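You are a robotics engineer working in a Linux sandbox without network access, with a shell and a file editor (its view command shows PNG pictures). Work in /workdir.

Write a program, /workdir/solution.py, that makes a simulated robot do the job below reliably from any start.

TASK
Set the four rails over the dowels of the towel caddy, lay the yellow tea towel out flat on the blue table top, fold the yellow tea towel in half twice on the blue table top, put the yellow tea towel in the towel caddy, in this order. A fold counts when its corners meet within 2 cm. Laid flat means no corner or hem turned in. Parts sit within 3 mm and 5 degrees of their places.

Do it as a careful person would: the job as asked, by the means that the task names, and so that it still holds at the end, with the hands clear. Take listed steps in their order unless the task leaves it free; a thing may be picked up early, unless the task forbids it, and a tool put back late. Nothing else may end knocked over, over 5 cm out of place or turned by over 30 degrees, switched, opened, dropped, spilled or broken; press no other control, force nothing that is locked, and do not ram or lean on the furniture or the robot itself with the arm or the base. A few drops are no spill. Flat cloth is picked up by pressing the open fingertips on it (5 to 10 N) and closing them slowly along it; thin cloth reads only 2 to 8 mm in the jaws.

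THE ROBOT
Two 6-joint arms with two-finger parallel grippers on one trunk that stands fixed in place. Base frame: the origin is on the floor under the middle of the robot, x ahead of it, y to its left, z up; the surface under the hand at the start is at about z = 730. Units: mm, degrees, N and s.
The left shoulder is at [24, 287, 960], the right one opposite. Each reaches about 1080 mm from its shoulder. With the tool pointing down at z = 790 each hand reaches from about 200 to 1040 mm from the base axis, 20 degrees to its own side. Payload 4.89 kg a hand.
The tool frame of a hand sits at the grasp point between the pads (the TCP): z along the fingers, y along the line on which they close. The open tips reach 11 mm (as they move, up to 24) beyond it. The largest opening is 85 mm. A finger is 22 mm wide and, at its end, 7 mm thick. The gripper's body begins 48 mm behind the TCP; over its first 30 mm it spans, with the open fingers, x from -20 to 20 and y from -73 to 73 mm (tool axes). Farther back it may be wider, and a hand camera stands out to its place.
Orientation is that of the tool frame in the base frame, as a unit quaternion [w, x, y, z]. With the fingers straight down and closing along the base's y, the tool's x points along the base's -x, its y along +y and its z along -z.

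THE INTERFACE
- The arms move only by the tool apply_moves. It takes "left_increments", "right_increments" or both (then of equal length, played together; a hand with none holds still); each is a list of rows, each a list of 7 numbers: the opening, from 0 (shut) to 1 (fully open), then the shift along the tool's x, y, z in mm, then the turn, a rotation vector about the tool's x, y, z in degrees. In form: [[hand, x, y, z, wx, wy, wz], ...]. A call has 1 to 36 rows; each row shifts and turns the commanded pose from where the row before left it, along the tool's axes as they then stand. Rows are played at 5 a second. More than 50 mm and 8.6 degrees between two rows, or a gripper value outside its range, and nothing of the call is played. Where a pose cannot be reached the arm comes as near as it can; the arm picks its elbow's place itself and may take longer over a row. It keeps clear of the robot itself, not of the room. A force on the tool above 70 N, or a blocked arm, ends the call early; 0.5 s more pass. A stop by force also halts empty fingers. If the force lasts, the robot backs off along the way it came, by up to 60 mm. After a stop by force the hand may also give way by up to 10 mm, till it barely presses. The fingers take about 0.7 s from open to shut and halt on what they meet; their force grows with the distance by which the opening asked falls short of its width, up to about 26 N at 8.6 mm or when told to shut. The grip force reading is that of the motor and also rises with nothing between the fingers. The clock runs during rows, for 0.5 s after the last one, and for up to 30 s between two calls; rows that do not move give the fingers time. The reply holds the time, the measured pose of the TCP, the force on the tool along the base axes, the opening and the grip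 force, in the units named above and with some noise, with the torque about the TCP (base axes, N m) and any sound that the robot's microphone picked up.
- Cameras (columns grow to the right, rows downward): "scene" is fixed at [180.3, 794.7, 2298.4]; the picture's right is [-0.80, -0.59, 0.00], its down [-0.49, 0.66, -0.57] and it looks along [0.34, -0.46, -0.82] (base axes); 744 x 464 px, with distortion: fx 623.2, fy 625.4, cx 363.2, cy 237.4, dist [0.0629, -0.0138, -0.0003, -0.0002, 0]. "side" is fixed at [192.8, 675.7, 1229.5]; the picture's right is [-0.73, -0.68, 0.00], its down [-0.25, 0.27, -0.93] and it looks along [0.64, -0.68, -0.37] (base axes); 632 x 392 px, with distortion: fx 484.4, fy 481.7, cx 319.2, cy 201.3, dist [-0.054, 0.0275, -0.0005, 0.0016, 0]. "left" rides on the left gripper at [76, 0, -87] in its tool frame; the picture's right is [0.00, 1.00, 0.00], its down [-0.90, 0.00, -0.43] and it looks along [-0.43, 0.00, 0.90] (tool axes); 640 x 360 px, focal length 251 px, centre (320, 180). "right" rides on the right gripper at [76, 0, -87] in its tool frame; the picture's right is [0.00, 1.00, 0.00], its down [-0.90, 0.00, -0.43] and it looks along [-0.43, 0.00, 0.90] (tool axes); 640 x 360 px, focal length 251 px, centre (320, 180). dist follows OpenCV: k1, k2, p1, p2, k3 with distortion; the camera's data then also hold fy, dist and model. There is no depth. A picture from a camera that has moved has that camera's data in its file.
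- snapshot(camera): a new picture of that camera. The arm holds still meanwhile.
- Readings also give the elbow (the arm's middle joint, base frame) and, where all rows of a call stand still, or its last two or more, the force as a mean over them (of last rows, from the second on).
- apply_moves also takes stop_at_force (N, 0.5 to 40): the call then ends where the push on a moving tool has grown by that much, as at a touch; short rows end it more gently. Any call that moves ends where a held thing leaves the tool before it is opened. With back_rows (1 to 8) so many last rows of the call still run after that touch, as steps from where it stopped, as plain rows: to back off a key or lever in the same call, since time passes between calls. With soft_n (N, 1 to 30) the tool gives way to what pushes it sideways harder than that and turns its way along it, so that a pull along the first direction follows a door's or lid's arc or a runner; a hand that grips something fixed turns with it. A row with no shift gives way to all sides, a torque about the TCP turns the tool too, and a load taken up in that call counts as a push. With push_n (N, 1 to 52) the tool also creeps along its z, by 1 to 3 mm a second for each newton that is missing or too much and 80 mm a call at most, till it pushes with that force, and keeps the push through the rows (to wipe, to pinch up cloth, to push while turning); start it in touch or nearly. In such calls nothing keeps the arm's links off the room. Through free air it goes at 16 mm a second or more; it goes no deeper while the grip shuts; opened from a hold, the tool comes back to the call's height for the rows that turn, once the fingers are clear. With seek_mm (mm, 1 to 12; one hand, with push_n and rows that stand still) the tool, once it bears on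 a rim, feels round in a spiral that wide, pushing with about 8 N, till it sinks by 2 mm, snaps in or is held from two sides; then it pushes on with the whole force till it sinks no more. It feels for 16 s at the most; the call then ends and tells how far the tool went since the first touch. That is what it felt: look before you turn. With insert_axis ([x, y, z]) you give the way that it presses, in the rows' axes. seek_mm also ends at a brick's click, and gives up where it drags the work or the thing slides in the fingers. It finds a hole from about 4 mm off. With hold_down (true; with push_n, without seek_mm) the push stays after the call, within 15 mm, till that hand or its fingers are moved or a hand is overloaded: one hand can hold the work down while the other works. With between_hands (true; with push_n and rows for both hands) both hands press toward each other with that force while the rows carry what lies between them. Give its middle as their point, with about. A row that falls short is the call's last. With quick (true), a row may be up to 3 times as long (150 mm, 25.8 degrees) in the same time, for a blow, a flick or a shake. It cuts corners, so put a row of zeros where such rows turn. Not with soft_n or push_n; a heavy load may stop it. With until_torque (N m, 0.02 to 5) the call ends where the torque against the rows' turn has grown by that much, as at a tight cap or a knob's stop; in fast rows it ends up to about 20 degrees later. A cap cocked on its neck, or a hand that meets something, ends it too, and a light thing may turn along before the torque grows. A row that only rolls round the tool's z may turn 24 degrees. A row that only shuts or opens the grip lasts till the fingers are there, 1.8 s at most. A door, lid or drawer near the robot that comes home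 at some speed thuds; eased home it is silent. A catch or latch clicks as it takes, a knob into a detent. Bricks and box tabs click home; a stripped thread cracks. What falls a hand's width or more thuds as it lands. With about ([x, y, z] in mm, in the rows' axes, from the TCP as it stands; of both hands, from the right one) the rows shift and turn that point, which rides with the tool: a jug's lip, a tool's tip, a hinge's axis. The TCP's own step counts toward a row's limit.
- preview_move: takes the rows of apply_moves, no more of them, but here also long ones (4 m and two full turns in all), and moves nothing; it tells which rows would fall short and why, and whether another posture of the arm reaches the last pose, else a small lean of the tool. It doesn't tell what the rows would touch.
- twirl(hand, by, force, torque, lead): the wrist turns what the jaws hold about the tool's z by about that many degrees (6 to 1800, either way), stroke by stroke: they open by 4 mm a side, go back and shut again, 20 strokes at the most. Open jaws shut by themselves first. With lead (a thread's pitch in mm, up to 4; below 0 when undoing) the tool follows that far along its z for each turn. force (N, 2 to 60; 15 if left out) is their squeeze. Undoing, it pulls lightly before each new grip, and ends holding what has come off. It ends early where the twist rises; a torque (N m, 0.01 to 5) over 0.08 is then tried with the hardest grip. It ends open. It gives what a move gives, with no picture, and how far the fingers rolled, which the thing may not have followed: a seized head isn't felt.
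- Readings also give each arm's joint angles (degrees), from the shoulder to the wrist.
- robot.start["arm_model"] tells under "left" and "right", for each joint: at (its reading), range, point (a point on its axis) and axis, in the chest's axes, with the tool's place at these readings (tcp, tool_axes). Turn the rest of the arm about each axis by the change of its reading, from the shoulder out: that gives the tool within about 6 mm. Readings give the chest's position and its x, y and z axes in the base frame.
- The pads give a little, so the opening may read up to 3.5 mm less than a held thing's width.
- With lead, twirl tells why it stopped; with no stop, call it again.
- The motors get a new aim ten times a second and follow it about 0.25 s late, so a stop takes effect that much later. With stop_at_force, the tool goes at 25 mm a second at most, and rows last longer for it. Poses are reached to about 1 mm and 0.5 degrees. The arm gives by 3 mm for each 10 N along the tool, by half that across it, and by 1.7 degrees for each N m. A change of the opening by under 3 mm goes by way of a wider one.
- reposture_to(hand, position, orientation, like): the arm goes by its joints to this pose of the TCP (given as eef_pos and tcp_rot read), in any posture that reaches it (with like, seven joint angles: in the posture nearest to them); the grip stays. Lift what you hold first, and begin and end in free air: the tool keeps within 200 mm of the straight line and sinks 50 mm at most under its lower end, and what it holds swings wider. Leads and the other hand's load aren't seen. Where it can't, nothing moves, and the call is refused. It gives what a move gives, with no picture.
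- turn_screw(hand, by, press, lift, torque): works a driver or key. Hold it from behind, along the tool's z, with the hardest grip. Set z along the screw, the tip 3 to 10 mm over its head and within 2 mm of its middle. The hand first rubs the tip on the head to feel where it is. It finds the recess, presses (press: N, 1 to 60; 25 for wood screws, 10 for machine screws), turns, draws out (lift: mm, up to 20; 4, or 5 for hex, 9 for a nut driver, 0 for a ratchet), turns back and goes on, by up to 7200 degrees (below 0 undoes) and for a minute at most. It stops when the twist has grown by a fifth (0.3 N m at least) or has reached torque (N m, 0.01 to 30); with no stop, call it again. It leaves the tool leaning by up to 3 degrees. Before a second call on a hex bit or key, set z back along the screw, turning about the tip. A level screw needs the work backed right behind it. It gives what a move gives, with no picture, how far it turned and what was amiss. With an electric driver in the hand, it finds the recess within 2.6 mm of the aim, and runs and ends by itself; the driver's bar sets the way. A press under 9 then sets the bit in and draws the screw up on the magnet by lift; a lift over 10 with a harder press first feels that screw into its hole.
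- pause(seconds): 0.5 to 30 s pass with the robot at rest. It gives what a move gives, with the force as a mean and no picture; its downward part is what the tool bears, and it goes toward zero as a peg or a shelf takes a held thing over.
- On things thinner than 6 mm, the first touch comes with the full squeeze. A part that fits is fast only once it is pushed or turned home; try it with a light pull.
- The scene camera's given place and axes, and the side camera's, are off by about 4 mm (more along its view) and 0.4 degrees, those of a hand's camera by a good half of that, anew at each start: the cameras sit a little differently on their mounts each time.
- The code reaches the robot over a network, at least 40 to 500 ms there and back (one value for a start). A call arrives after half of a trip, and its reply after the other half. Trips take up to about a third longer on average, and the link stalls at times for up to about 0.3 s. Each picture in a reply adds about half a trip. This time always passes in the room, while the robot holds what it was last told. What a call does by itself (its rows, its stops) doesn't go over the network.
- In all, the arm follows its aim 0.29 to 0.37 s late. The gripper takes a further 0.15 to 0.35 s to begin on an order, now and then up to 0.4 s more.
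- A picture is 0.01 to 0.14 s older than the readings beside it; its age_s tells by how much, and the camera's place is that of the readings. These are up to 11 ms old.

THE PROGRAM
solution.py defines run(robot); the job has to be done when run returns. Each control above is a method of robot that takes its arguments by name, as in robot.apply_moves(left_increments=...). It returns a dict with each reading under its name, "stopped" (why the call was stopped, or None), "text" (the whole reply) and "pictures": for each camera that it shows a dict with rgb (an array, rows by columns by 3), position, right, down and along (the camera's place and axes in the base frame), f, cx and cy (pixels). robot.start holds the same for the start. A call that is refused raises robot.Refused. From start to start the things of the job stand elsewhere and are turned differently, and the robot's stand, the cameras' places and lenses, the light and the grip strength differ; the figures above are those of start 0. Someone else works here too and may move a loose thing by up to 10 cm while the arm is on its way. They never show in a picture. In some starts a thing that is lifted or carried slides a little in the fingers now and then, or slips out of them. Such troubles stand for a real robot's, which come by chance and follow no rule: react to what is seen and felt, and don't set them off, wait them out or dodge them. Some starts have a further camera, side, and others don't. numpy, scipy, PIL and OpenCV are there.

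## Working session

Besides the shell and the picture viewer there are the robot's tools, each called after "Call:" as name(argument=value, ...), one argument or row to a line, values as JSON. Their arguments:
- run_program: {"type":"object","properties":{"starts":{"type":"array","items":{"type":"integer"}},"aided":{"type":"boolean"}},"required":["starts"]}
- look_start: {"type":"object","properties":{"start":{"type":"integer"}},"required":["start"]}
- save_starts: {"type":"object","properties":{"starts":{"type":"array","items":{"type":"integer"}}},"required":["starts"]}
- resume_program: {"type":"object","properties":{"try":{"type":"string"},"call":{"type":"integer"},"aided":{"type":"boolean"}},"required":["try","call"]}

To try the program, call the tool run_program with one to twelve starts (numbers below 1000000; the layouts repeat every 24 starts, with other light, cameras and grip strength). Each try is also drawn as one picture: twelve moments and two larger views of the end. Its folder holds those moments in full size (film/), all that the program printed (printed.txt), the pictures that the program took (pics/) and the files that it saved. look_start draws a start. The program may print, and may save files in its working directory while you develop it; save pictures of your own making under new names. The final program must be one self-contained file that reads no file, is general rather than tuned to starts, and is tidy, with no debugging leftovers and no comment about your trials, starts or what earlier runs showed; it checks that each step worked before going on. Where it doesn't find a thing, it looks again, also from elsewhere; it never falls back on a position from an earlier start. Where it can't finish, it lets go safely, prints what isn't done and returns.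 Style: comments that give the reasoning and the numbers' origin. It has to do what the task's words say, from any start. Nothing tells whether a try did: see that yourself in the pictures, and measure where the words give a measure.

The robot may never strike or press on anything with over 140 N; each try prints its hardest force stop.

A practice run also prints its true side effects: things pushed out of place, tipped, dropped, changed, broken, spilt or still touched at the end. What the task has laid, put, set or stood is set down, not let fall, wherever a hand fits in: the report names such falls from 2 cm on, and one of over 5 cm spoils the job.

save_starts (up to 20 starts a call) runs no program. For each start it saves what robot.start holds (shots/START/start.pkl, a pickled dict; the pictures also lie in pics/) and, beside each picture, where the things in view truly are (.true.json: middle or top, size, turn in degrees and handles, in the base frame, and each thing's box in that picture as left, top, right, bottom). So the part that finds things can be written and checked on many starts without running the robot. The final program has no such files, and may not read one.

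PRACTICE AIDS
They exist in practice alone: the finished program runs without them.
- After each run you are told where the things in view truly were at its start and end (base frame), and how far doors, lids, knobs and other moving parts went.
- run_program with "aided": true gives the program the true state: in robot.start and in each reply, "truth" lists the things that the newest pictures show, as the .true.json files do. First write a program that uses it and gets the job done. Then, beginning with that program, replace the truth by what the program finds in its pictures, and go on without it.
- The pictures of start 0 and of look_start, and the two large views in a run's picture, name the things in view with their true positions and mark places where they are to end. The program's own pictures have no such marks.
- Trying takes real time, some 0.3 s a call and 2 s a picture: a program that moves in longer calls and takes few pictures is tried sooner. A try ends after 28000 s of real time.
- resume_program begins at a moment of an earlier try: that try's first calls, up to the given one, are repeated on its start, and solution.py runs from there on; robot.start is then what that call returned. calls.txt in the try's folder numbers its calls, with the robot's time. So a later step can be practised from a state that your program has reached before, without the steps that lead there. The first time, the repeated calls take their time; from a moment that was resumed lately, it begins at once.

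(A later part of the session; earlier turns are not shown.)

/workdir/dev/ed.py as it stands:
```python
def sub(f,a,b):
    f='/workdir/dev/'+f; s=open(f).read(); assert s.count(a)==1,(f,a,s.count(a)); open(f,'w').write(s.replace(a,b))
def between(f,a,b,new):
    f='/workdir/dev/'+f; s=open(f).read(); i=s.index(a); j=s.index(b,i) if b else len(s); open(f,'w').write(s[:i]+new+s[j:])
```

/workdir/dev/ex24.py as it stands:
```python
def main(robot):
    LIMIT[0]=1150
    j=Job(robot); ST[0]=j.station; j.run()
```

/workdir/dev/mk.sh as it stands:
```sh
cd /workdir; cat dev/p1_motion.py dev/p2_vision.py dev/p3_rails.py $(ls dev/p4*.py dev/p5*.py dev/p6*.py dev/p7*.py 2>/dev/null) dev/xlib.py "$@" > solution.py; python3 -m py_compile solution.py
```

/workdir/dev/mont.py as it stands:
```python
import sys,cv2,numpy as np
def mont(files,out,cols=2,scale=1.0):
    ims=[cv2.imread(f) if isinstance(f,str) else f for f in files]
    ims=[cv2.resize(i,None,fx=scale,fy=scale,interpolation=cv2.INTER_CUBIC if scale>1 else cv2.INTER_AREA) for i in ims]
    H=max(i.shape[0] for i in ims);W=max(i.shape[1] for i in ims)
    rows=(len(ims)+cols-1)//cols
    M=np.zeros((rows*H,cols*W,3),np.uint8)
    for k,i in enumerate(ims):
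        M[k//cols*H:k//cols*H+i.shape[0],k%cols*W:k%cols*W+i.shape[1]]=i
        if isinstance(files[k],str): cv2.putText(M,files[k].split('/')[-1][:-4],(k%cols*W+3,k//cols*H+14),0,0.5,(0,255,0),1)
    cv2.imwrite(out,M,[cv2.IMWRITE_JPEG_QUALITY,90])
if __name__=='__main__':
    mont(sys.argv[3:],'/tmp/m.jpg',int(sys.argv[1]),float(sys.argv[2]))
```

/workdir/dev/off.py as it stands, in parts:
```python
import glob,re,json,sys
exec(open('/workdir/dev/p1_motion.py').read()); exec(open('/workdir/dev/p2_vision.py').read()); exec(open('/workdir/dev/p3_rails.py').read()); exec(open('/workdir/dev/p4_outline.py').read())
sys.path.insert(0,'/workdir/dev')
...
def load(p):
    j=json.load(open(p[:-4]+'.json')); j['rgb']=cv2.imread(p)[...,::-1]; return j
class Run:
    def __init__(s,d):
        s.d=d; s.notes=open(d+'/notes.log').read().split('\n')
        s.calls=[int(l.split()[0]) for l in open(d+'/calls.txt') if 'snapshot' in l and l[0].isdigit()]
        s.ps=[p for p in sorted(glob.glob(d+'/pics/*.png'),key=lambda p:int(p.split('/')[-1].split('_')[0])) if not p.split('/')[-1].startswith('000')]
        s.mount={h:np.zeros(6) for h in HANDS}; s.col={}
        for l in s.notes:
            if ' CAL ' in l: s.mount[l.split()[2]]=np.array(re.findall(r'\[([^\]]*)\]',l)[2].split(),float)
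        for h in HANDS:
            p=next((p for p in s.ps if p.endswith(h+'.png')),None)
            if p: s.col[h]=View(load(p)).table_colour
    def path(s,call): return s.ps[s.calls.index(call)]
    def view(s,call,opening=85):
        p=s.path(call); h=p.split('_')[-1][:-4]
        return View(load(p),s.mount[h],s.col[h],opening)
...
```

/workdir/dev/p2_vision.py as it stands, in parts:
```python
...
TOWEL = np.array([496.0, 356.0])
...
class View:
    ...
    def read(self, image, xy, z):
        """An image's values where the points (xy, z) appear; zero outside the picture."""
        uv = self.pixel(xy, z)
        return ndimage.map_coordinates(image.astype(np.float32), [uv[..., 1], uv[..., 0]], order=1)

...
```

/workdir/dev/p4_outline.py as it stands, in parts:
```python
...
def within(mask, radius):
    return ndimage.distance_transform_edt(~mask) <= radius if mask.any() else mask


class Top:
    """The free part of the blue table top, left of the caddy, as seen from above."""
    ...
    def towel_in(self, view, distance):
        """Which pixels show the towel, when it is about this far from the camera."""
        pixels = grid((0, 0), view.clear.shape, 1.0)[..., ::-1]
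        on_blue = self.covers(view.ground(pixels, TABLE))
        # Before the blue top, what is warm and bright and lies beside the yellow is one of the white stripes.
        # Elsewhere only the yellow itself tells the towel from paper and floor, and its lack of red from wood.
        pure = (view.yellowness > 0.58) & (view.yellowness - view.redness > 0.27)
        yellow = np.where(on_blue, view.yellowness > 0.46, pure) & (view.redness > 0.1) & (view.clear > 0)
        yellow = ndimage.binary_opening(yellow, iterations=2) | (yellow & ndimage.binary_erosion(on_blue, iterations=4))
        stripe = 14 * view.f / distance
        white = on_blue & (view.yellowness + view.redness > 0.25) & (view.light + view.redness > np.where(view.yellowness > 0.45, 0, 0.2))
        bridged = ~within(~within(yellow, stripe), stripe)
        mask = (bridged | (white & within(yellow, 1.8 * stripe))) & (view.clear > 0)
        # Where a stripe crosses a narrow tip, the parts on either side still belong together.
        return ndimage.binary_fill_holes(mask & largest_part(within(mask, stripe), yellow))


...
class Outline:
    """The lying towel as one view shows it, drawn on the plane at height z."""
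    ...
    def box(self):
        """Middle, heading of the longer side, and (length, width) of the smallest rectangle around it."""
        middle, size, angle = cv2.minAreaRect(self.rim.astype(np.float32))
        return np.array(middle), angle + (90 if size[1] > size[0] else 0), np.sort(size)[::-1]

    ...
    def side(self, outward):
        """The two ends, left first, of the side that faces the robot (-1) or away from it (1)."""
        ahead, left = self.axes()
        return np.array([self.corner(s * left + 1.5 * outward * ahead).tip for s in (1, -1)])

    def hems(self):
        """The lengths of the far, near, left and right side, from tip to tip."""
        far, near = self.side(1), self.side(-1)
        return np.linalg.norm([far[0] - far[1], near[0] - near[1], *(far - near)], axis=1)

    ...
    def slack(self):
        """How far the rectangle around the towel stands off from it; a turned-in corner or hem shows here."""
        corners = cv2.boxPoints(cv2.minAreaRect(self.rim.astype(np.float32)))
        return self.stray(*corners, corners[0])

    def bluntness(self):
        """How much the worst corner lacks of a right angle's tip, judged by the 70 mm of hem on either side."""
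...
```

View /tmp/m.jpg

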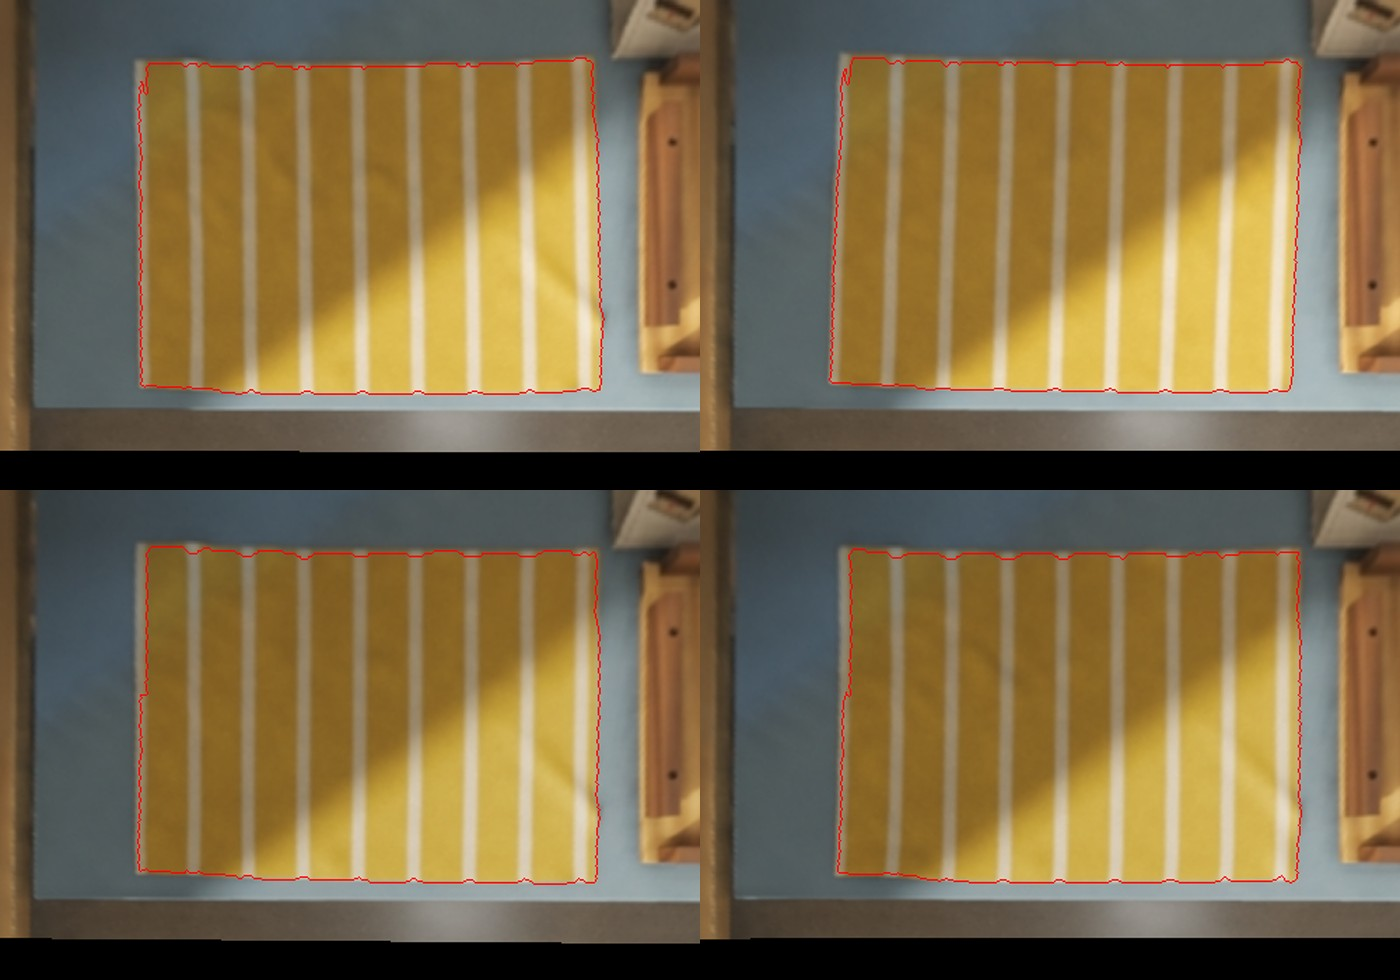

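```bash
cd /workdir && cat > /tmp/ev.py <<'E'
exec(open('/workdir/dev/off.py').read())
import pickle,os
from multiprocessing import Pool
def job(d):
    out=[]
    try: r=Run(d)
    except Exception as e: return out
    top=None; L=r.notes
    for i,l in enumerate(L):
        try:
            if ' top ' in l:
                c=int(l[1:l.index(']')]); n,ri,le=map(float,l.split()[2:5])
                top=Top(r.view(c),np.array([785,ri+320]),ri)
            if ' SEEN ' in l and top is not None and i+1<len(L) and 'TRUE  [' in L[i+1]:
                c=int(l[1:l.index(']')]); t=re.search(r'TRUE  (\S+) (\S+) (\S+)',L[i+1]); C=np.array(json.loads(t[1])); op=float(t[2])
                if not r.path(c).endswith('left.png'): continue
                o=Outline(r.view(c),top)
                out.append(dict(d=d,c=c,C=C,open=op,topz=float(t[3]),box=o.box()[2],hems=o.hems(),slack=o.slack(),bl=o.bluntness(),area=o.area/TOWEL.prod(),tips=np.r_[o.side(1),o.side(-1)],xmin=o.rim[:,0].min()-top.near))
        except Exception as e: pass
    return out
if __name__=='__main__':
    ds=[d for d in sorted(glob.glob('runs/04[4-9]_*')+glob.glob('runs/05*_*')) if os.path.exists(d+'/notes.log')]
    res=sum(Pool(os.cpu_count()).map(job,ds),[])
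    pickle.dump(res,open(sys.argv[1],'wb')); print(len(res),os.cpu_count())
E
time python3 /tmp/ev.py /tmp/a.pkl
cp dev/p4_outline.py /tmp/p4_old.py
python3 - <<'E'
import sys; sys.path.insert(0,'dev')
from ed import *
sub('p4_outline.py','''        white = on_blue & (view.yellowness + view.redness > 0.25) & (view.light + view.redness > np.where(view.yellowness > 0.45, 0, 0.2))
''','''        beside, bright = within(yellow, 1.8 * stripe), view.light + view.redness
        # In a shadow, bright means brighter than the shaded top around it.
        bare = (on_blue & ~beside) * view.clear
        bright -= np.minimum(cv2.GaussianBlur(bright * bare, (0, 0), 2 * stripe) / (cv2.GaussianBlur(bare, (0, 0), 2 * stripe) + 0.02), 0)
        white = on_blue & beside & (view.yellowness + view.redness > 0.25) & (bright > np.where(view.yellowness > 0.45, 0, 0.2))
''')
sub('p4_outline.py','(bridged | (white & within(yellow, 1.8 * stripe)))','(bridged | white)')
E
time python3 /tmp/ev.py /tmp/b.pkl
```

```text
506 2
506 2
real	1m0.579s
user	1m48.199s
sys	0m6.702s

real	0m59.638s
user	1m41.347s
sys	0m6.298s
```

```bash
cd /workdir && cat > /tmp/an.py <<'E'
import pickle,numpy as np,sys
np.set_printoptions(suppress=True,linewidth=200,precision=1)
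T=np.array([496.,356.])
for f in sys.argv[1:]:
    R=[r for r in pickle.load(open(f,'rb')) if r['area']>0.85 and r['xmin']>4]
    for r in R:
        C=r['C']; s=np.array([np.linalg.norm(C[i]-C[i-1]) for i in range(4)]); d=[np.linalg.norm(C[0]-C[2]),np.linalg.norm(C[1]-C[3])]
        r['def']=max((np.array([355,493,355,493])-s).max(),607-min(d)); r['flat']=r['def']<10 and r['open']>=0.98
        r['hm']=(r['hems']/T.repeat(2)).min()
        r['ok']=(np.abs(r['box']-T-5)<13).all() and r['hm']>0.96 and r['slack']<22 and r['bl']<12.5
        r['err']=max(np.linalg.norm(C[:,:2]-t,axis=1).min() for t in r['tips'])
    F=[r for r in R if r['flat']]
    print(f,'flat',len(F),'accepted',sum(r['ok'] for r in F),'tip err',np.percentile([r['err'] for r in F],(50,90,100)),'hm',np.percentile([r['hm']*100 for r in F],(0,10,50)),'bl',np.percentile([r['bl'] for r in F],(50,90,100)),'slack',np.percentile([r['slack'] for r in F],(50,90,100)))
    for r in R:
        if (r['flat'] and not r['ok']) or (not r['flat'] and r['hm']>0.93 and r['bl']<17 and (np.abs(r['box']-T-5)<13).all()):
            print('  ',r['d'][5:],r['c'],'FLAT' if r['flat'] else 'not ','ok' if r['ok'] else '--','def %.0f open %.2f z %d'%(r['def'],r['open'],r['topz']),r['box'],r['hems'],'hm %.3f sl %.0f bl %.1f'%(r['hm'],r['slack'],r['bl']))
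E
python3 /tmp/an.py /tmp/a.pkl /tmp/b.pkl
```

```text
/tmp/a.pkl flat 44 accepted 36 tip err [ 6.2 15.4 18.5] hm [93.8 95.4 97.4] bl [ 7.5 10.2 19.1] slack [12.7 16.1 25. ]
   044_start0 124 not  -- def 13 open 1.00 z 740 [500.6 363.8] [478.6 483.1 354.5 355.8] hm 0.965 sl 16 bl 13.1
   045_start25 248 FLAT -- def 6 open 1.00 z 737 [500.  360.4] [472.5 489.  352.7 351.1] hm 0.953 sl 11 bl 7.8
   045_start30 416 not  ok def 12 open 0.98 z 742 [500.8 363.2] [484.6 487.6 356.  352.9] hm 0.977 sl 15 bl 10.1
   045_start34 243 not  -- def 19 open 0.98 z 742 [501.4 364.8] [465.5 496.8 357.  351. ] hm 0.938 sl 16 bl 9.1
   045_start34 252 not  -- def 21 open 0.98 z 741 [502.1 362.4] [465.1 493.6 353.8 355.5] hm 0.938 sl 21 bl 9.1
   045_start36 276 not  ok def 16 open 0.99 z 739 [505.2 359.6] [482.  483.5 353.7 355. ] hm 0.972 sl 16 bl 10.4
   049_start38 482 not  -- def 16 open 1.00 z 749 [499.3 362.6] [472.6 490.5 349.5 354.4] hm 0.953 sl 18 bl 14.7
   049_start40 486 not  -- def 11 open 0.98 z 739 [498.6 359.4] [475.5 493.5 348.2 349.6] hm 0.959 sl 13 bl 10.6
   049_start41 289 not  ok def 10 open 1.00 z 737 [497.3 365.6] [487.5 484.6 351.  358.5] hm 0.977 sl 14 bl 7.4
   049_start42 344 not  ok def 12 open 0.99 z 739 [497.3 362.8] [487.5 487.5 348.1 355.6] hm 0.978 sl 16 bl 5.7
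   049_start42 641 not  -- def 13 open 0.99 z 740 [496.8 359.3] [469.7 483.3 348.  352.6] hm 0.947 sl 15 bl 10.3
   049_start42 669 FLAT -- def 8 open 1.00 z 740 [497.6 360.6] [465.  492.  352.9 351.2] hm 0.938 sl 15 bl 12.9
   049_start43 260 not  ok def 14 open 1.00 z 739 [499.7 361.2] [484.5 477.1 346.7 357. ] hm 0.962 sl 20 bl 11.8
   049_start43 412 FLAT -- def 8 open 1.00 z 739 [499.7 360.7] [468.  487.6 354.1 346.8] hm 0.944 sl 18 bl 15.0
   049_start43 440 FLAT -- def 10 open 0.99 z 738 [498. 363.] [469.5 492.  349.5 351.7] hm 0.947 sl 25 bl 19.1
   049_start44 283 not  -- def 15 open 0.99 z 736 [499.5 361.2] [471.2 489.2 352.6 353.4] hm 0.950 sl 17 bl 11.2
   049_start47 355 not  ok def 14 open 0.99 z 740 [501.  361.5] [487.5 480.1 349.6 357. ] hm 0.968 sl 19 bl 11.7
   049_start48 314 not  ok def 13 open 1.00 z 739 [503.4 363.7] [484.6 487.5 354.4 352.8] hm 0.977 sl 15 bl 9.6
   049_start48 528 not  ok def 15 open 0.98 z 743 [498.5 363.2] [478.5 489.  351.3 349.5] hm 0.965 sl 15 bl 9.8
   051_start49 344 not  ok def 13 open 0.97 z 741 [502.3 361.1] [477.2 490.5 342.2 355.5] hm 0.961 sl 20 bl 9.8
   051_start51 259 not  ok def 12 open 1.00 z 737 [506.6 359.4] [489.1 484.5 352.5 355.6] hm 0.977 sl 17 bl 9.6
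   051_start52 260 not  ok def 14 open 1.00 z 737 [504. 360.] [487.5 484.5 354.2 352.8] hm 0.977 sl 17 bl 9.5
   051_start53 223 not  ok def 11 open 1.00 z 738 [498. 363.] [489.  481.6 349.6 357. ] hm 0.971 sl 17 bl 10.6
   051_start58 235 FLAT -- def 7 open 1.00 z 738 [497.5 359.2] [468.  490.5 345.1 355.8] hm 0.944 sl 14 bl 8.1
   051_start58 263 FLAT -- def 5 open 0.99 z 736 [503.2 357.6] [475.5 490.6 348.7 351.1] hm 0.959 sl 20 bl 9.6
   051_start58 291 FLAT -- def 3 open 1.00 z 737 [494.9 357.6] [474.  486.1 348.2 354. ] hm 0.956 sl 11 bl 5.3
   051_start59 546 not  ok def 12 open 1.00 z 737 [501.7 363.1] [489.  480.1 352.5 351.2] hm 0.968 sl 21 bl 9.7
   051_start60 221 not  ok def 11 open 1.00 z 739 [499.5 361.5] [493.5 484.6 346.6 358.5] hm 0.974 sl 17 bl 8.5
   051_start60 392 not  -- def 15 open 0.99 z 743 [496.8 360.5] [481.6 487.6 336.1 355.7] hm 0.944 sl 19 bl 6.4
   051_start60 422 FLAT -- def 8 open 0.98 z 739 [499.7 362. ] [475.5 492.  354.2 354. ] hm 0.959 sl 13 bl 6.5
/tmp/b.pkl flat 44 accepted 41 tip err [ 5.3 10.2 16.5] hm [93.8 96.6 97.7] bl [ 7.5 10.2 19.1] slack [12.1 15.9 26.7]
   044_start0 124 not  -- def 13 open 1.00 z 740 [500.6 363.8] [478.6 483.1 354.5 355.8] hm 0.965 sl 16 bl 13.1
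   045_start30 416 not  ok def 12 open 0.98 z 742 [500.8 363.2] [484.6 487.6 356.  352.9] hm 0.977 sl 15 bl 10.1
   045_start34 243 not  -- def 19 open 0.98 z 742 [501.4 365. ] [468.5 496.8 356.8 351. ] hm 0.944 sl 16 bl 8.1
   045_start34 252 not  -- def 21 open 0.98 z 741 [500.4 364.4] [468.1 493.6 353.5 355.5] hm 0.944 sl 19 bl 8.9
   045_start36 276 not  ok def 16 open 0.99 z 739 [504.5 360.2] [482.  483.5 353.7 355. ] hm 0.972 sl 16 bl 10.4
   049_start38 482 not  -- def 16 open 1.00 z 749 [501. 363.] [472.5 490.5 352.5 354.4] hm 0.953 sl 16 bl 15.9
   049_start40 366 not  -- def 38 open 0.98 z 741 [505.4 357.8] [463.5 490.5 354.5 349.7] hm 0.935 sl 31 bl 16.8
   049_start40 486 not  -- def 11 open 0.98 z 739 [498.6 359.4] [471.  493.5 354.3 349.6] hm 0.950 sl 13 bl 9.5
   049_start41 289 not  ok def 10 open 1.00 z 737 [497.3 365.6] [487.5 484.6 351.  358.5] hm 0.977 sl 14 bl 7.4
   049_start42 344 not  ok def 12 open 0.99 z 739 [499.  363.6] [487.5 487.5 348.1 355.6] hm 0.978 sl 15 bl 5.5
   049_start42 641 not  -- def 13 open 0.99 z 740 [498.8 359.4] [472.7 483.3 348.  352.6] hm 0.953 sl 15 bl 10.4
   049_start42 669 FLAT -- def 8 open 1.00 z 740 [497.7 360.6] [465.  492.  355.9 351.2] hm 0.938 sl 15 bl 12.9
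   049_start43 260 not  -- def 14 open 1.00 z 739 [502.7 364.2] [486.  475.6 355.7 360. ] hm 0.959 sl 22 bl 12.8
   049_start43 384 not  -- def 17 open 0.98 z 740 [502.5 361.5] [466.5 486.  348.1 349. ] hm 0.941 sl 25 bl 17.0
   049_start43 412 FLAT -- def 8 open 1.00 z 739 [499.7 363.9] [472.5 487.6 357.  346.8] hm 0.953 sl 20 bl 15.0
   049_start43 440 FLAT -- def 10 open 0.99 z 738 [501. 366.] [472.6 492.  352.5 351.7] hm 0.953 sl 27 bl 19.1
   049_start44 283 not  -- def 15 open 0.99 z 736 [499.5 361.3] [471.1 489.2 355.6 353.4] hm 0.950 sl 17 bl 11.2
   049_start47 355 not  ok def 14 open 0.99 z 740 [501.  361.5] [490.5 480.1 349.7 357. ] hm 0.968 sl 19 bl 11.7
   049_start48 314 not  ok def 13 open 1.00 z 739 [501.3 365.9] [486.1 487.5 357.3 352.8] hm 0.980 sl 15 bl 9.6
   049_start48 528 not  ok def 15 open 0.98 z 743 [498.6 363.5] [481.5 489.  351.2 349.5] hm 0.971 sl 16 bl 9.9
   051_start49 344 not  ok def 13 open 0.97 z 741 [502.3 361.3] [480.1 490.5 345.1 355.5] hm 0.968 sl 16 bl 9.1
   051_start51 259 not  ok def 12 open 1.00 z 737 [502.2 363.4] [486.  484.5 355.6 355.6] hm 0.977 sl 16 bl 9.6
   051_start52 260 not  ok def 14 open 1.00 z 737 [504. 360.] [487.5 484.5 354.2 352.8] hm 0.977 sl 17 bl 9.5
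   051_start53 223 not  ok def 11 open 1.00 z 738 [499.5 366. ] [486.  481.6 352.6 360. ] hm 0.971 sl 18 bl 10.6
   051_start59 546 not  -- def 12 open 1.00 z 737 [500.7 365.1] [492.  480.1 358.5 351.3] hm 0.968 sl 22 bl 9.6
   051_start60 221 not  ok def 11 open 1.00 z 739 [499.9 362.5] [490.5 484.6 349.5 358.5] hm 0.977 sl 17 bl 8.5
   051_start60 392 not  -- def 15 open 0.99 z 743 [496.8 360.5] [481.6 487.6 339.1 355.7] hm 0.952 sl 19 bl 6.4
```

```bash
cd /workdir && sh dev/mk.sh dev/ex24.py && python3 -c "import ast;ast.parse(open('solution.py').read())"
```

```text
(no output)
```

Call:
run_program(
  starts=[61,62,63,64,66,67,68,70,73,74,75,77],
  aided=true,
)

```text
start 61: the program ran to its end; ended at 710 s after 344 calls; force stops 0; side effects: none; picture: runs/052_start61/film.png
truly, at the start (base frame, mm): caddy rail middle [796.0, -277.0, 750.0], turned -2.0 degrees; caddy rail middle [745.0, -375.0, 750.0], turned -3.0 degrees; caddy rail middle [810.0, -539.0, 750.0], turned 179.0 degrees; caddy rail middle [727.0, -496.0, 750.0], turned 5.0 degrees; yellow tea towel middle [863.0, 241.0, 753.0], its own corners [[947.0, 294.0, 734.0], [935.0, 163.0, 734.0], [870.0, 224.0, 777.0], [851.0, 364.0, 731.0]], 24% lying open; blue table top top [860.0, 10.0, 730.0], turned -90.0 degrees; towel caddy top [785.0, -125.0, 742.0], turned -90.0 degrees; towel caddy middle [785.0, -125.0, 743.0], turned -90.0 degrees
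truly, at the end (base frame, mm): caddy rail middle [933.0, -126.0, 762.0], turned 90.0 degrees; caddy rail middle [632.0, -123.0, 762.0], turned 90.0 degrees; caddy rail middle [783.0, -240.0, 762.0], turned 180.0 degrees; caddy rail middle [783.0, -8.0, 762.0], turned 0.0 degrees; yellow tea towel middle [777.0, -121.0, 746.0], its own corners [[900.0, -203.0, 744.0], [884.0, -211.0, 746.0], [887.0, -210.0, 752.0], [887.0, -209.0, 743.0]], 26% lying open; blue table top top [860.0, 10.0, 730.0], turned -90.0 degrees; towel caddy top [783.0, -124.0, 742.0], turned -90.0 degrees
rails: stopped in row 8 (right hand): the held thing left the tool; the commanded pose is now the 109
rails: stopped in row 14 (right hand): the held thing left the tool; the commanded pose is now th 122
The rails are set, and the towel lies folded in the caddy.

start 62: the program ran to its end; ended at 754 s after 332 calls; force stops 0; side effects: none; picture: runs/052_start62/film.png
truly, at the start (base frame, mm): caddy rail middle [783.0, -230.0, 750.0], turned -3.0 degrees; caddy rail middle [821.0, -294.0, 750.0], turned 0.0 degrees; caddy rail middle [733.0, -340.0, 750.0], turned 2.0 degrees; caddy rail middle [899.0, -432.0, 750.0], turned 0.0 degrees; yellow tea towel middle [842.0, 313.0, 755.0], its own corners [[890.0, 410.0, 731.0], [937.0, 268.0, 734.0], [863.0, 299.0, 782.0], [744.0, 413.0, 731.0]], 22% lying open; blue table top top [860.0, 60.0, 730.0], turned -90.0 degrees; towel caddy top [785.0, -75.0, 742.0], turned -90.0 degrees; towel caddy middle [785.0, -75.0, 743.0], turned -90.0 degrees
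truly, at the end (base frame, mm): caddy rail middle [935.0, -66.0, 762.0], turned 91.0 degrees; caddy rail middle [635.0, -69.0, 762.0], turned 91.0 degrees; caddy rail middle [784.0, 48.0, 762.0], turned 1.0 degrees; caddy rail middle [786.0, -184.0, 762.0], turned 0.0 degrees; yellow tea towel middle [785.0, -73.0, 746.0], its own corners [[904.0, -153.0, 749.0], [907.0, -153.0, 743.0], [904.0, -149.0, 745.0], [905.0, -155.0, 747.0]], 26% lying open; blue table top top [860.0, 60.0, 730.0], turned -90.0 degrees; towel caddy top [784.0, -68.0, 742.0], turned -89.0 degrees
The rails are set, and the towel lies folded in the caddy.

start 63: the program ran to its end; ended at 720 s after 344 calls; force stops 0; side effects: none; picture: runs/052_start63/film.png
truly, at the start (base frame, mm): caddy rail middle [765.0, -386.0, 750.0], turned -178.0 degrees; caddy rail middle [839.0, -451.0, 750.0], turned -1.0 degrees; caddy rail middle [811.0, -638.0, 750.0], turned -145.0 degrees; caddy rail middle [820.0, -512.0, 750.0], turned -11.0 degrees; yellow tea towel middle [818.0, 129.0, 754.0], its own corners [[893.0, 180.0, 731.0], [889.0, 58.0, 733.0], [843.0, 79.0, 790.0], [816.0, 227.0, 731.0]], 21% lying open; blue table top top [860.0, -90.0, 730.0], turned -90.0 degrees; towel caddy top [785.0, -225.0, 742.0], turned -90.0 degrees; towel caddy middle [785.0, -225.0, 743.0], turned -90.0 degrees
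truly, at the end (base frame, mm): caddy rail middle [937.0, -224.0, 762.0], turned -90.0 degrees; caddy rail middle [637.0, -225.0, 762.0], turned 90.0 degrees; caddy rail middle [786.0, -340.0, 762.0], turned 180.0 degrees; caddy rail middle [787.0, -109.0, 762.0], turned 0.0 degrees; yellow tea towel middle [785.0, -229.0, 746.0], its own corners [[897.0, -317.0, 750.0], [904.0, -313.0, 743.0], [902.0, -312.0, 746.0], [894.0, -316.0, 746.0]], 26% lying open; blue table top top [860.0, -90.0, 730.0], turned -90.0 degrees; towel caddy top [786.0, -224.0, 742.0], turned -90.0 degrees; towel caddy middle [786.0, -224.0, 743.0], turned -90.0 degrees
rails: the rail has left the fingers 88
The rails are set, and the towel lies folded in the caddy.

start 64: the program ran to its end; ended at 683 s after 317 calls; force stops 0; side effects: none; picture: runs/052_start64/film.png
truly, at the start (base frame, mm): caddy rail middle [760.0, -446.0, 750.0], turned 1.0 degrees; caddy rail middle [807.0, -274.0, 750.0], turned 0.0 degrees; caddy rail middle [767.0, -338.0, 750.0], turned 10.0 degrees; caddy rail middle [736.0, -530.0, 750.0], turned 14.0 degrees; yellow tea towel middle [783.0, 260.0, 752.0], its own corners [[864.0, 309.0, 731.0], [846.0, 176.0, 733.0], [769.0, 246.0, 803.0], [807.0, 366.0, 734.0]], 23% lying open; blue table top top [860.0, 10.0, 730.0], turned -90.0 degrees; towel caddy top [785.0, -125.0, 742.0], turned -90.0 degrees; towel caddy middle [785.0, -125.0, 743.0], turned -90.0 degrees
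truly, at the end (base frame, mm): caddy rail middle [785.0, -9.0, 762.0], turned 0.0 degrees; caddy rail middle [936.0, -125.0, 762.0], turned 90.0 degrees; caddy rail middle [635.0, -126.0, 762.0], turned 90.0 degrees; caddy rail middle [785.0, -241.0, 762.0], turned 0.0 degrees; yellow tea towel middle [780.0, -130.0, 746.0], its own corners [[902.0, -212.0, 745.0], [889.0, -216.0, 746.0], [891.0, -213.0, 747.0], [903.0, -213.0, 743.0]], 26% lying open; blue table top top [860.0, 10.0, 730.0], turned -90.0 degrees; towel caddy top [785.0, -125.0, 742.0], turned -90.0 degrees
The rails are set, and the towel lies folded in the caddy.

start 66: the program ran to its end; ended at 1150 s after 531 calls; force stops 0; side effects: none; picture: runs/052_start66/film.png
truly, at the start (base frame, mm): caddy rail middle [763.0, -190.0, 750.0], turned 6.0 degrees; caddy rail middle [807.0, -246.0, 750.0], turned -6.0 degrees; caddy rail middle [823.0, -428.0, 750.0], turned -171.0 degrees; caddy rail middle [738.0, -327.0, 750.0], turned 18.0 degrees; yellow tea towel middle [785.0, 436.0, 754.0], its own corners [[846.0, 504.0, 731.0], [864.0, 382.0, 733.0], [797.0, 376.0, 812.0], [739.0, 549.0, 731.0]], 22% lying open; blue table top top [860.0, 110.0, 730.0], turned -90.0 degrees; towel caddy top [785.0, -25.0, 742.0], turned -90.0 degrees; towel caddy middle [785.0, -25.0, 743.0], turned -90.0 degrees
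truly, at the end (base frame, mm): caddy rail middle [935.0, -24.0, 762.0], turned -90.0 degrees; caddy rail middle [635.0, -22.0, 762.0], turned 90.0 degrees; caddy rail middle [785.0, -139.0, 762.0], turned -180.0 degrees; caddy rail middle [785.0, 94.0, 762.0], turned 0.0 degrees; yellow tea towel middle [814.0, 285.0, 732.0], its own corners [[1062.0, 371.0, 731.0], [568.0, 356.0, 723.0], [565.0, 364.0, 728.0], [1050.0, 370.0, 737.0]], 51% lying open; blue table top top [860.0, 110.0, 730.0], turned -90.0 degrees; towel caddy top [785.0, -23.0, 742.0], turned -90.0 degrees; towel caddy middle [785.0, -23.0, 743.0], turned -90.0 degrees; tea towel middle [350.0, -768.0, 915.0], its own corners [[191.0, -643.0, 913.0], [193.0, -648.0, 915.0], [199.0, -647.0, 916.0], [204.0, -648.0, 918.0]], 26% lying open
rails: stopped in row 19 (right hand): the held thing left the tool; the commanded pose is now th 41
rails: stopped in row 1 (right hand): the held thing left the tool; the commanded pose is now the 80
rails: stopped in row 9 (right hand): the held thing left the tool; the commanded pose is now the 141
folding: left hand out of reach, approached as far as the arm can: row 3 (row 3: the arm would meet the robot's body; short by 15.0 mm and 0.0 degrees)

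start 67: the program ran to its end; ended at 689 s after 340 calls; force stops 0; side effects: none; picture: runs/052_start67/film.png
truly, at the start (base frame, mm): caddy rail middle [785.0, -220.0, 750.0], turned 4.0 degrees; caddy rail middle [753.0, -463.0, 750.0], turned -17.0 degrees; caddy rail middle [834.0, -307.0, 750.0], turned 8.0 degrees; caddy rail middle [868.0, -385.0, 750.0], turned -178.0 degrees; yellow tea towel middle [844.0, 374.0, 753.0], its own corners [[910.0, 443.0, 731.0], [926.0, 321.0, 733.0], [854.0, 331.0, 805.0], [834.0, 475.0, 737.0]], 22% lying open; blue table top top [860.0, 110.0, 730.0], turned -90.0 degrees; towel caddy top [785.0, -25.0, 742.0], turned -90.0 degrees; tea towel middle [350.0, -768.0, 915.0], its own corners [[191.0, -643.0, 913.0], [193.0, -648.0, 915.0], [199.0, -647.0, 916.0], [204.0, -648.0, 918.0]], 26% lying open; top left unit drawer middle [270.0, -856.0, 776.0], slid to 0.0 (shut 0.0, open 600.0); towel caddy middle [785.0, -25.0, 743.0], turned -90.0 degrees
truly, at the end (base frame, mm): caddy rail middle [935.0, -28.0, 762.0], turned 90.0 degrees; caddy rail middle [784.0, -142.0, 762.0], turned 0.0 degrees; caddy rail middle [635.0, -26.0, 762.0], turned 90.0 degrees; caddy rail middle [786.0, 90.0, 762.0], turned 180.0 degrees; yellow tea towel middle [796.0, -22.0, 746.0], its own corners [[912.0, -112.0, 747.0], [895.0, -121.0, 746.0], [901.0, -119.0, 752.0], [911.0, -115.0, 743.0]], 26% lying open; blue table top top [860.0, 110.0, 730.0], turned -90.0 degrees; towel caddy top [785.0, -27.0, 742.0], turned -90.0 degrees; tea towel middle [350.0, -768.0, 915.0], its own corners [[191.0, -643.0, 913.0], [193.0, -648.0, 915.0], [199.0, -647.0, 916.0], [204.0, -648.0, 918.0]], 26% lying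 open
truly, parts that move: top left unit drawer slides from 0 (shut) to 600 (open) mm: 0 at the start, 0 to 0 on the way, 0 at the end
spreading: the fingers did not get all of the near side 207
The rails are set, and the towel lies folded in the caddy.

start 68: the program ran to its end; ended at 900 s after 377 calls; force stops 0; side effects: none; picture: runs/052_start68/film.png
truly, at the start (base frame, mm): caddy rail middle [811.0, -634.0, 750.0], turned 10.0 degrees; caddy rail middle [720.0, -422.0, 750.0], turned -6.0 degrees; caddy rail middle [771.0, -491.0, 750.0], turned -2.0 degrees; caddy rail middle [816.0, -557.0, 750.0], turned -3.0 degrees; yellow tea towel middle [832.0, 120.0, 754.0], its own corners [[872.0, 211.0, 731.0], [935.0, 94.0, 733.0], [855.0, 82.0, 808.0], [754.0, 207.0, 731.0]], 22% lying open; blue table top top [860.0, -90.0, 730.0], turned -90.0 degrees; towel caddy top [785.0, -225.0, 742.0], turned -90.0 degrees; towel caddy middle [785.0, -225.0, 743.0], turned -90.0 degrees
truly, at the end (base frame, mm): caddy rail middle [785.0, -341.0, 762.0], turned 0.0 degrees; caddy rail middle [935.0, -226.0, 762.0], turned 90.0 degrees; caddy rail middle [635.0, -225.0, 762.0], turned 90.0 degrees; caddy rail middle [785.0, -109.0, 762.0], turned 0.0 degrees; yellow tea towel middle [774.0, -235.0, 746.0], its own corners [[893.0, -312.0, 752.0], [901.0, -307.0, 743.0], [898.0, -309.0, 745.0], [892.0, -312.0, 745.0]], 26% lying open; blue table top top [860.0, -90.0, 730.0], turned -90.0 degrees; towel caddy top [785.0, -226.0, 742.0], turned -90.0 degrees; towel caddy middle [785.0, -226.0, 743.0], turned -90.0 degrees
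spreading: the towel has been pulled out of the fingers 181
The rails are set, and the towel lies folded in the caddy.

start 70: the program ran to its end; ended at 903 s after 436 calls; force stops 0; side effects: none; picture: runs/052_start70/film.png
truly, at the start (base frame, mm): caddy rail middle [790.0, -187.0, 750.0], turned -5.0 degrees; caddy rail middle [792.0, -239.0, 750.0], turned -2.0 degrees; caddy rail middle [789.0, -278.0, 750.0], turned 0.0 degrees; caddy rail middle [668.0, -415.0, 750.0], turned -113.0 degrees; yellow tea towel middle [732.0, 344.0, 755.0], its own corners [[785.0, 425.0, 731.0], [823.0, 303.0, 732.0], [748.0, 295.0, 815.0], [696.0, 440.0, 735.0]], 21% lying open; blue table top top [860.0, 110.0, 730.0], turned -90.0 degrees; towel caddy top [785.0, -25.0, 742.0], turned -90.0 degrees; towel caddy middle [785.0, -25.0, 743.0], turned -90.0 degrees
truly, at the end (base frame, mm): caddy rail middle [932.0, -25.0, 762.0], turned 90.0 degrees; caddy rail middle [632.0, -24.0, 762.0], turned 90.0 degrees; caddy rail middle [781.0, 91.0, 762.0], turned 0.0 degrees; caddy rail middle [780.0, -141.0, 762.0], turned 180.0 degrees; yellow tea towel middle [778.0, -27.0, 746.0], its own corners [[894.0, -112.0, 744.0], [895.0, -115.0, 746.0], [895.0, -114.0, 748.0], [896.0, -111.0, 743.0]], 26% lying open; blue table top top [860.0, 110.0, 730.0], turned -90.0 degrees; towel caddy top [781.0, -25.0, 742.0], turned -90.0 degrees; tea towel middle [350.0, -768.0, 915.0], its own corners [[191.0, -643.0, 913.0], [193.0, -648.0, 915.0], [199.0, -647.0, 916.0], [204.0, -648.0, 918.0]], 26% lying open
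rails: stopped in row 17 (right hand): the held thing left the tool; the commanded pose is now th 96
spreading: stopped in row 8 (right hand): the held thing left the tool; the commanded pose is now the 213
spreading: left hand out of reach, approached as far as the arm can: row 6 (row 6: joint 3 at its end 227
The rails are set, and the towel lies folded in the caddy.

start 73: the program ran to its end; ended at 658 s after 326 calls; force stops 0; side effects: none; picture: runs/052_start73/film.png
truly, at the start (base frame, mm): caddy rail middle [797.0, -193.0, 750.0], turned 0.0 degrees; caddy rail middle [757.0, -230.0, 750.0], turned -2.0 degrees; caddy rail middle [775.0, -413.0, 750.0], turned -39.0 degrees; caddy rail middle [794.0, -295.0, 750.0], turned -1.0 degrees; yellow tea towel middle [823.0, 409.0, 753.0], its own corners [[873.0, 494.0, 731.0], [917.0, 377.0, 732.0], [849.0, 350.0, 805.0], [769.0, 504.0, 731.0]], 23% lying open; blue table top top [860.0, 110.0, 730.0], turned -90.0 degrees; towel caddy top [785.0, -25.0, 742.0], turned -90.0 degrees; towel caddy middle [785.0, -25.0, 743.0], turned -90.0 degrees; caddy leaflet middle [1044.0, -80.0, 870.0], turned -90.0 degrees
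truly, at the end (base frame, mm): caddy rail middle [930.0, -28.0, 762.0], turned 90.0 degrees; caddy rail middle [631.0, -28.0, 762.0], turned 90.0 degrees; caddy rail middle [781.0, -144.0, 762.0], turned 0.0 degrees; caddy rail middle [781.0, 88.0, 762.0], turned 0.0 degrees; yellow tea towel middle [787.0, -30.0, 746.0], its own corners [[913.0, -103.0, 747.0], [897.0, -117.0, 743.0], [902.0, -114.0, 746.0], [910.0, -111.0, 743.0]], 26% lying open; blue table top top [860.0, 110.0, 730.0], turned -90.0 degrees; towel caddy top [781.0, -28.0, 742.0], turned -90.0 degrees; tea towel middle [350.0, -768.0, 915.0], its own corners [[191.0, -643.0, 913.0], [193.0, -648.0, 915.0], [199.0, -647.0, 916.0], [204.0, -648.0, 918.0]], 26% lying open
The rails are set, and the towel lies folded in the caddy.

start 74: the program ran to its end; ended at 755 s after 395 calls; force stops 0; side effects: none; picture: runs/052_start74/film.png
truly, at the start (base frame, mm): caddy rail middle [828.0, -200.0, 750.0], turned -1.0 degrees; caddy rail middle [716.0, -438.0, 750.0], turned 167.0 degrees; caddy rail middle [762.0, -257.0, 750.0], turned -10.0 degrees; caddy rail middle [782.0, -336.0, 750.0], turned 168.0 degrees; yellow tea towel middle [746.0, 408.0, 753.0], its own corners [[792.0, 498.0, 731.0], [849.0, 373.0, 732.0], [791.0, 370.0, 792.0], [696.0, 488.0, 734.0]], 22% lying open; blue table top top [860.0, 110.0, 730.0], turned -90.0 degrees; towel caddy top [785.0, -25.0, 742.0], turned -90.0 degrees; towel caddy middle [785.0, -25.0, 743.0], turned -90.0 degrees
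truly, at the end (base frame, mm): caddy rail middle [934.0, -26.0, 762.0], turned 90.0 degrees; caddy rail middle [784.0, -141.0, 762.0], turned 180.0 degrees; caddy rail middle [635.0, -25.0, 762.0], turned 90.0 degrees; caddy rail middle [785.0, 90.0, 762.0], turned 180.0 degrees; yellow tea towel middle [783.0, -31.0, 746.0], its own corners [[904.0, -109.0, 745.0], [894.0, -115.0, 750.0], [900.0, -111.0, 756.0], [906.0, -111.0, 743.0]], 26% lying open; blue table top top [860.0, 110.0, 730.0], turned -90.0 degrees; towel caddy top [784.0, -26.0, 742.0], turned -90.0 degrees; tea towel middle [350.0, -768.0, 915.0], its own corners [[191.0, -643.0, 913.0], [193.0, -648.0, 915.0], [199.0, -647.0, 916.0], [204.0, -648.0, 918.0]], 26% lying open
rails: stopped in row 8 (right hand): the held thing left the tool; the commanded pose is now the 65
The rails are set, and the towel lies folded in the caddy.

start 75: the program ran to its end; ended at 859 s after 441 calls; force stops 0; side effects: none; picture: runs/052_start75/film.png
truly, at the start (base frame, mm): caddy rail middle [764.0, -191.0, 750.0], turned 4.0 degrees; caddy rail middle [722.0, -240.0, 750.0], turned 4.0 degrees; caddy rail middle [755.0, -308.0, 750.0], turned 2.0 degrees; caddy rail middle [826.0, -392.0, 750.0], turned 24.0 degrees; yellow tea towel middle [740.0, 403.0, 752.0], its own corners [[803.0, 478.0, 731.0], [820.0, 350.0, 732.0], [771.0, 357.0, 791.0], [727.0, 498.0, 736.0]], 21% lying open; blue table top top [860.0, 110.0, 730.0], turned -90.0 degrees; towel caddy top [785.0, -25.0, 742.0], turned -90.0 degrees; towel caddy middle [785.0, -25.0, 743.0], turned -90.0 degrees
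truly, at the end (base frame, mm): caddy rail middle [936.0, -27.0, 762.0], turned 90.0 degrees; caddy rail middle [636.0, -26.0, 762.0], turned 90.0 degrees; caddy rail middle [786.0, 91.0, 762.0], turned 0.0 degrees; caddy rail middle [785.0, -141.0, 762.0], turned 0.0 degrees; yellow tea towel middle [782.0, -27.0, 746.0], its own corners [[900.0, -109.0, 744.0], [900.0, -114.0, 745.0], [900.0, -112.0, 747.0], [902.0, -106.0, 743.0]], 26% lying open; blue table top top [860.0, 110.0, 730.0], turned -90.0 degrees; towel caddy top [786.0, -26.0, 742.0], turned -90.0 degrees; tea towel middle [350.0, -768.0, 915.0], its own corners [[191.0, -643.0, 913.0], [193.0, -648.0, 915.0], [199.0, -647.0, 916.0], [204.0, -648.0, 918.0]], 26% lying open
rails: stopped in row 9 (right hand): the held thing left the tool; the commanded pose is now the 66
rails: the fallen rail was not caught 87
rails: the fallen rail was not caught 107
The rails are set, and the towel lies folded in the caddy.

start 77: the program ran to its end; ended at 590 s after 311 calls; force stops 0; side effects: none; picture: runs/052_start77/film.png
truly, at the start (base frame, mm): caddy rail middle [771.0, -194.0, 750.0], turned -3.0 degrees; caddy rail middle [822.0, -276.0, 750.0], turned -8.0 degrees; caddy rail middle [709.0, -325.0, 750.0], turned -179.0 degrees; caddy rail middle [843.0, -412.0, 750.0], turned 25.0 degrees; yellow tea towel middle [841.0, 341.0, 753.0], its own corners [[927.0, 387.0, 731.0], [903.0, 262.0, 731.0], [837.0, 311.0, 803.0], [865.0, 443.0, 742.0]], 22% lying open; blue table top top [860.0, 110.0, 730.0], turned -90.0 degrees; towel caddy top [785.0, -25.0, 742.0], turned -90.0 degrees; towel caddy middle [785.0, -25.0, 743.0], turned -90.0 degrees; caddy leaflet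 middle [1044.0, -80.0, 870.0], turned -90.0 degrees
truly, at the end (base frame, mm): caddy rail middle [935.0, -26.0, 762.0], turned 90.0 degrees; caddy rail middle [635.0, -25.0, 762.0], turned 90.0 degrees; caddy rail middle [786.0, 91.0, 762.0], turned 180.0 degrees; caddy rail middle [785.0, -142.0, 762.0], turned 0.0 degrees; yellow tea towel middle [774.0, -30.0, 746.0], its own corners [[896.0, -111.0, 749.0], [898.0, -105.0, 744.0], [888.0, -108.0, 743.0], [896.0, -106.0, 752.0]], 26% lying open; blue table top top [860.0, 110.0, 730.0], turned -90.0 degrees; towel caddy top [785.0, -25.0, 742.0], turned -90.0 degrees; tea towel middle [350.0, -768.0, 915.0], its own corners [[191.0, -643.0, 913.0], [193.0, -648.0, 915.0], [199.0, -647.0, 916.0], [204.0, -648.0, 918.0]], 26% lying open
spreading: the towel is not in the fingers 196
The rails are set, and the towel lies folded in the caddy.
```

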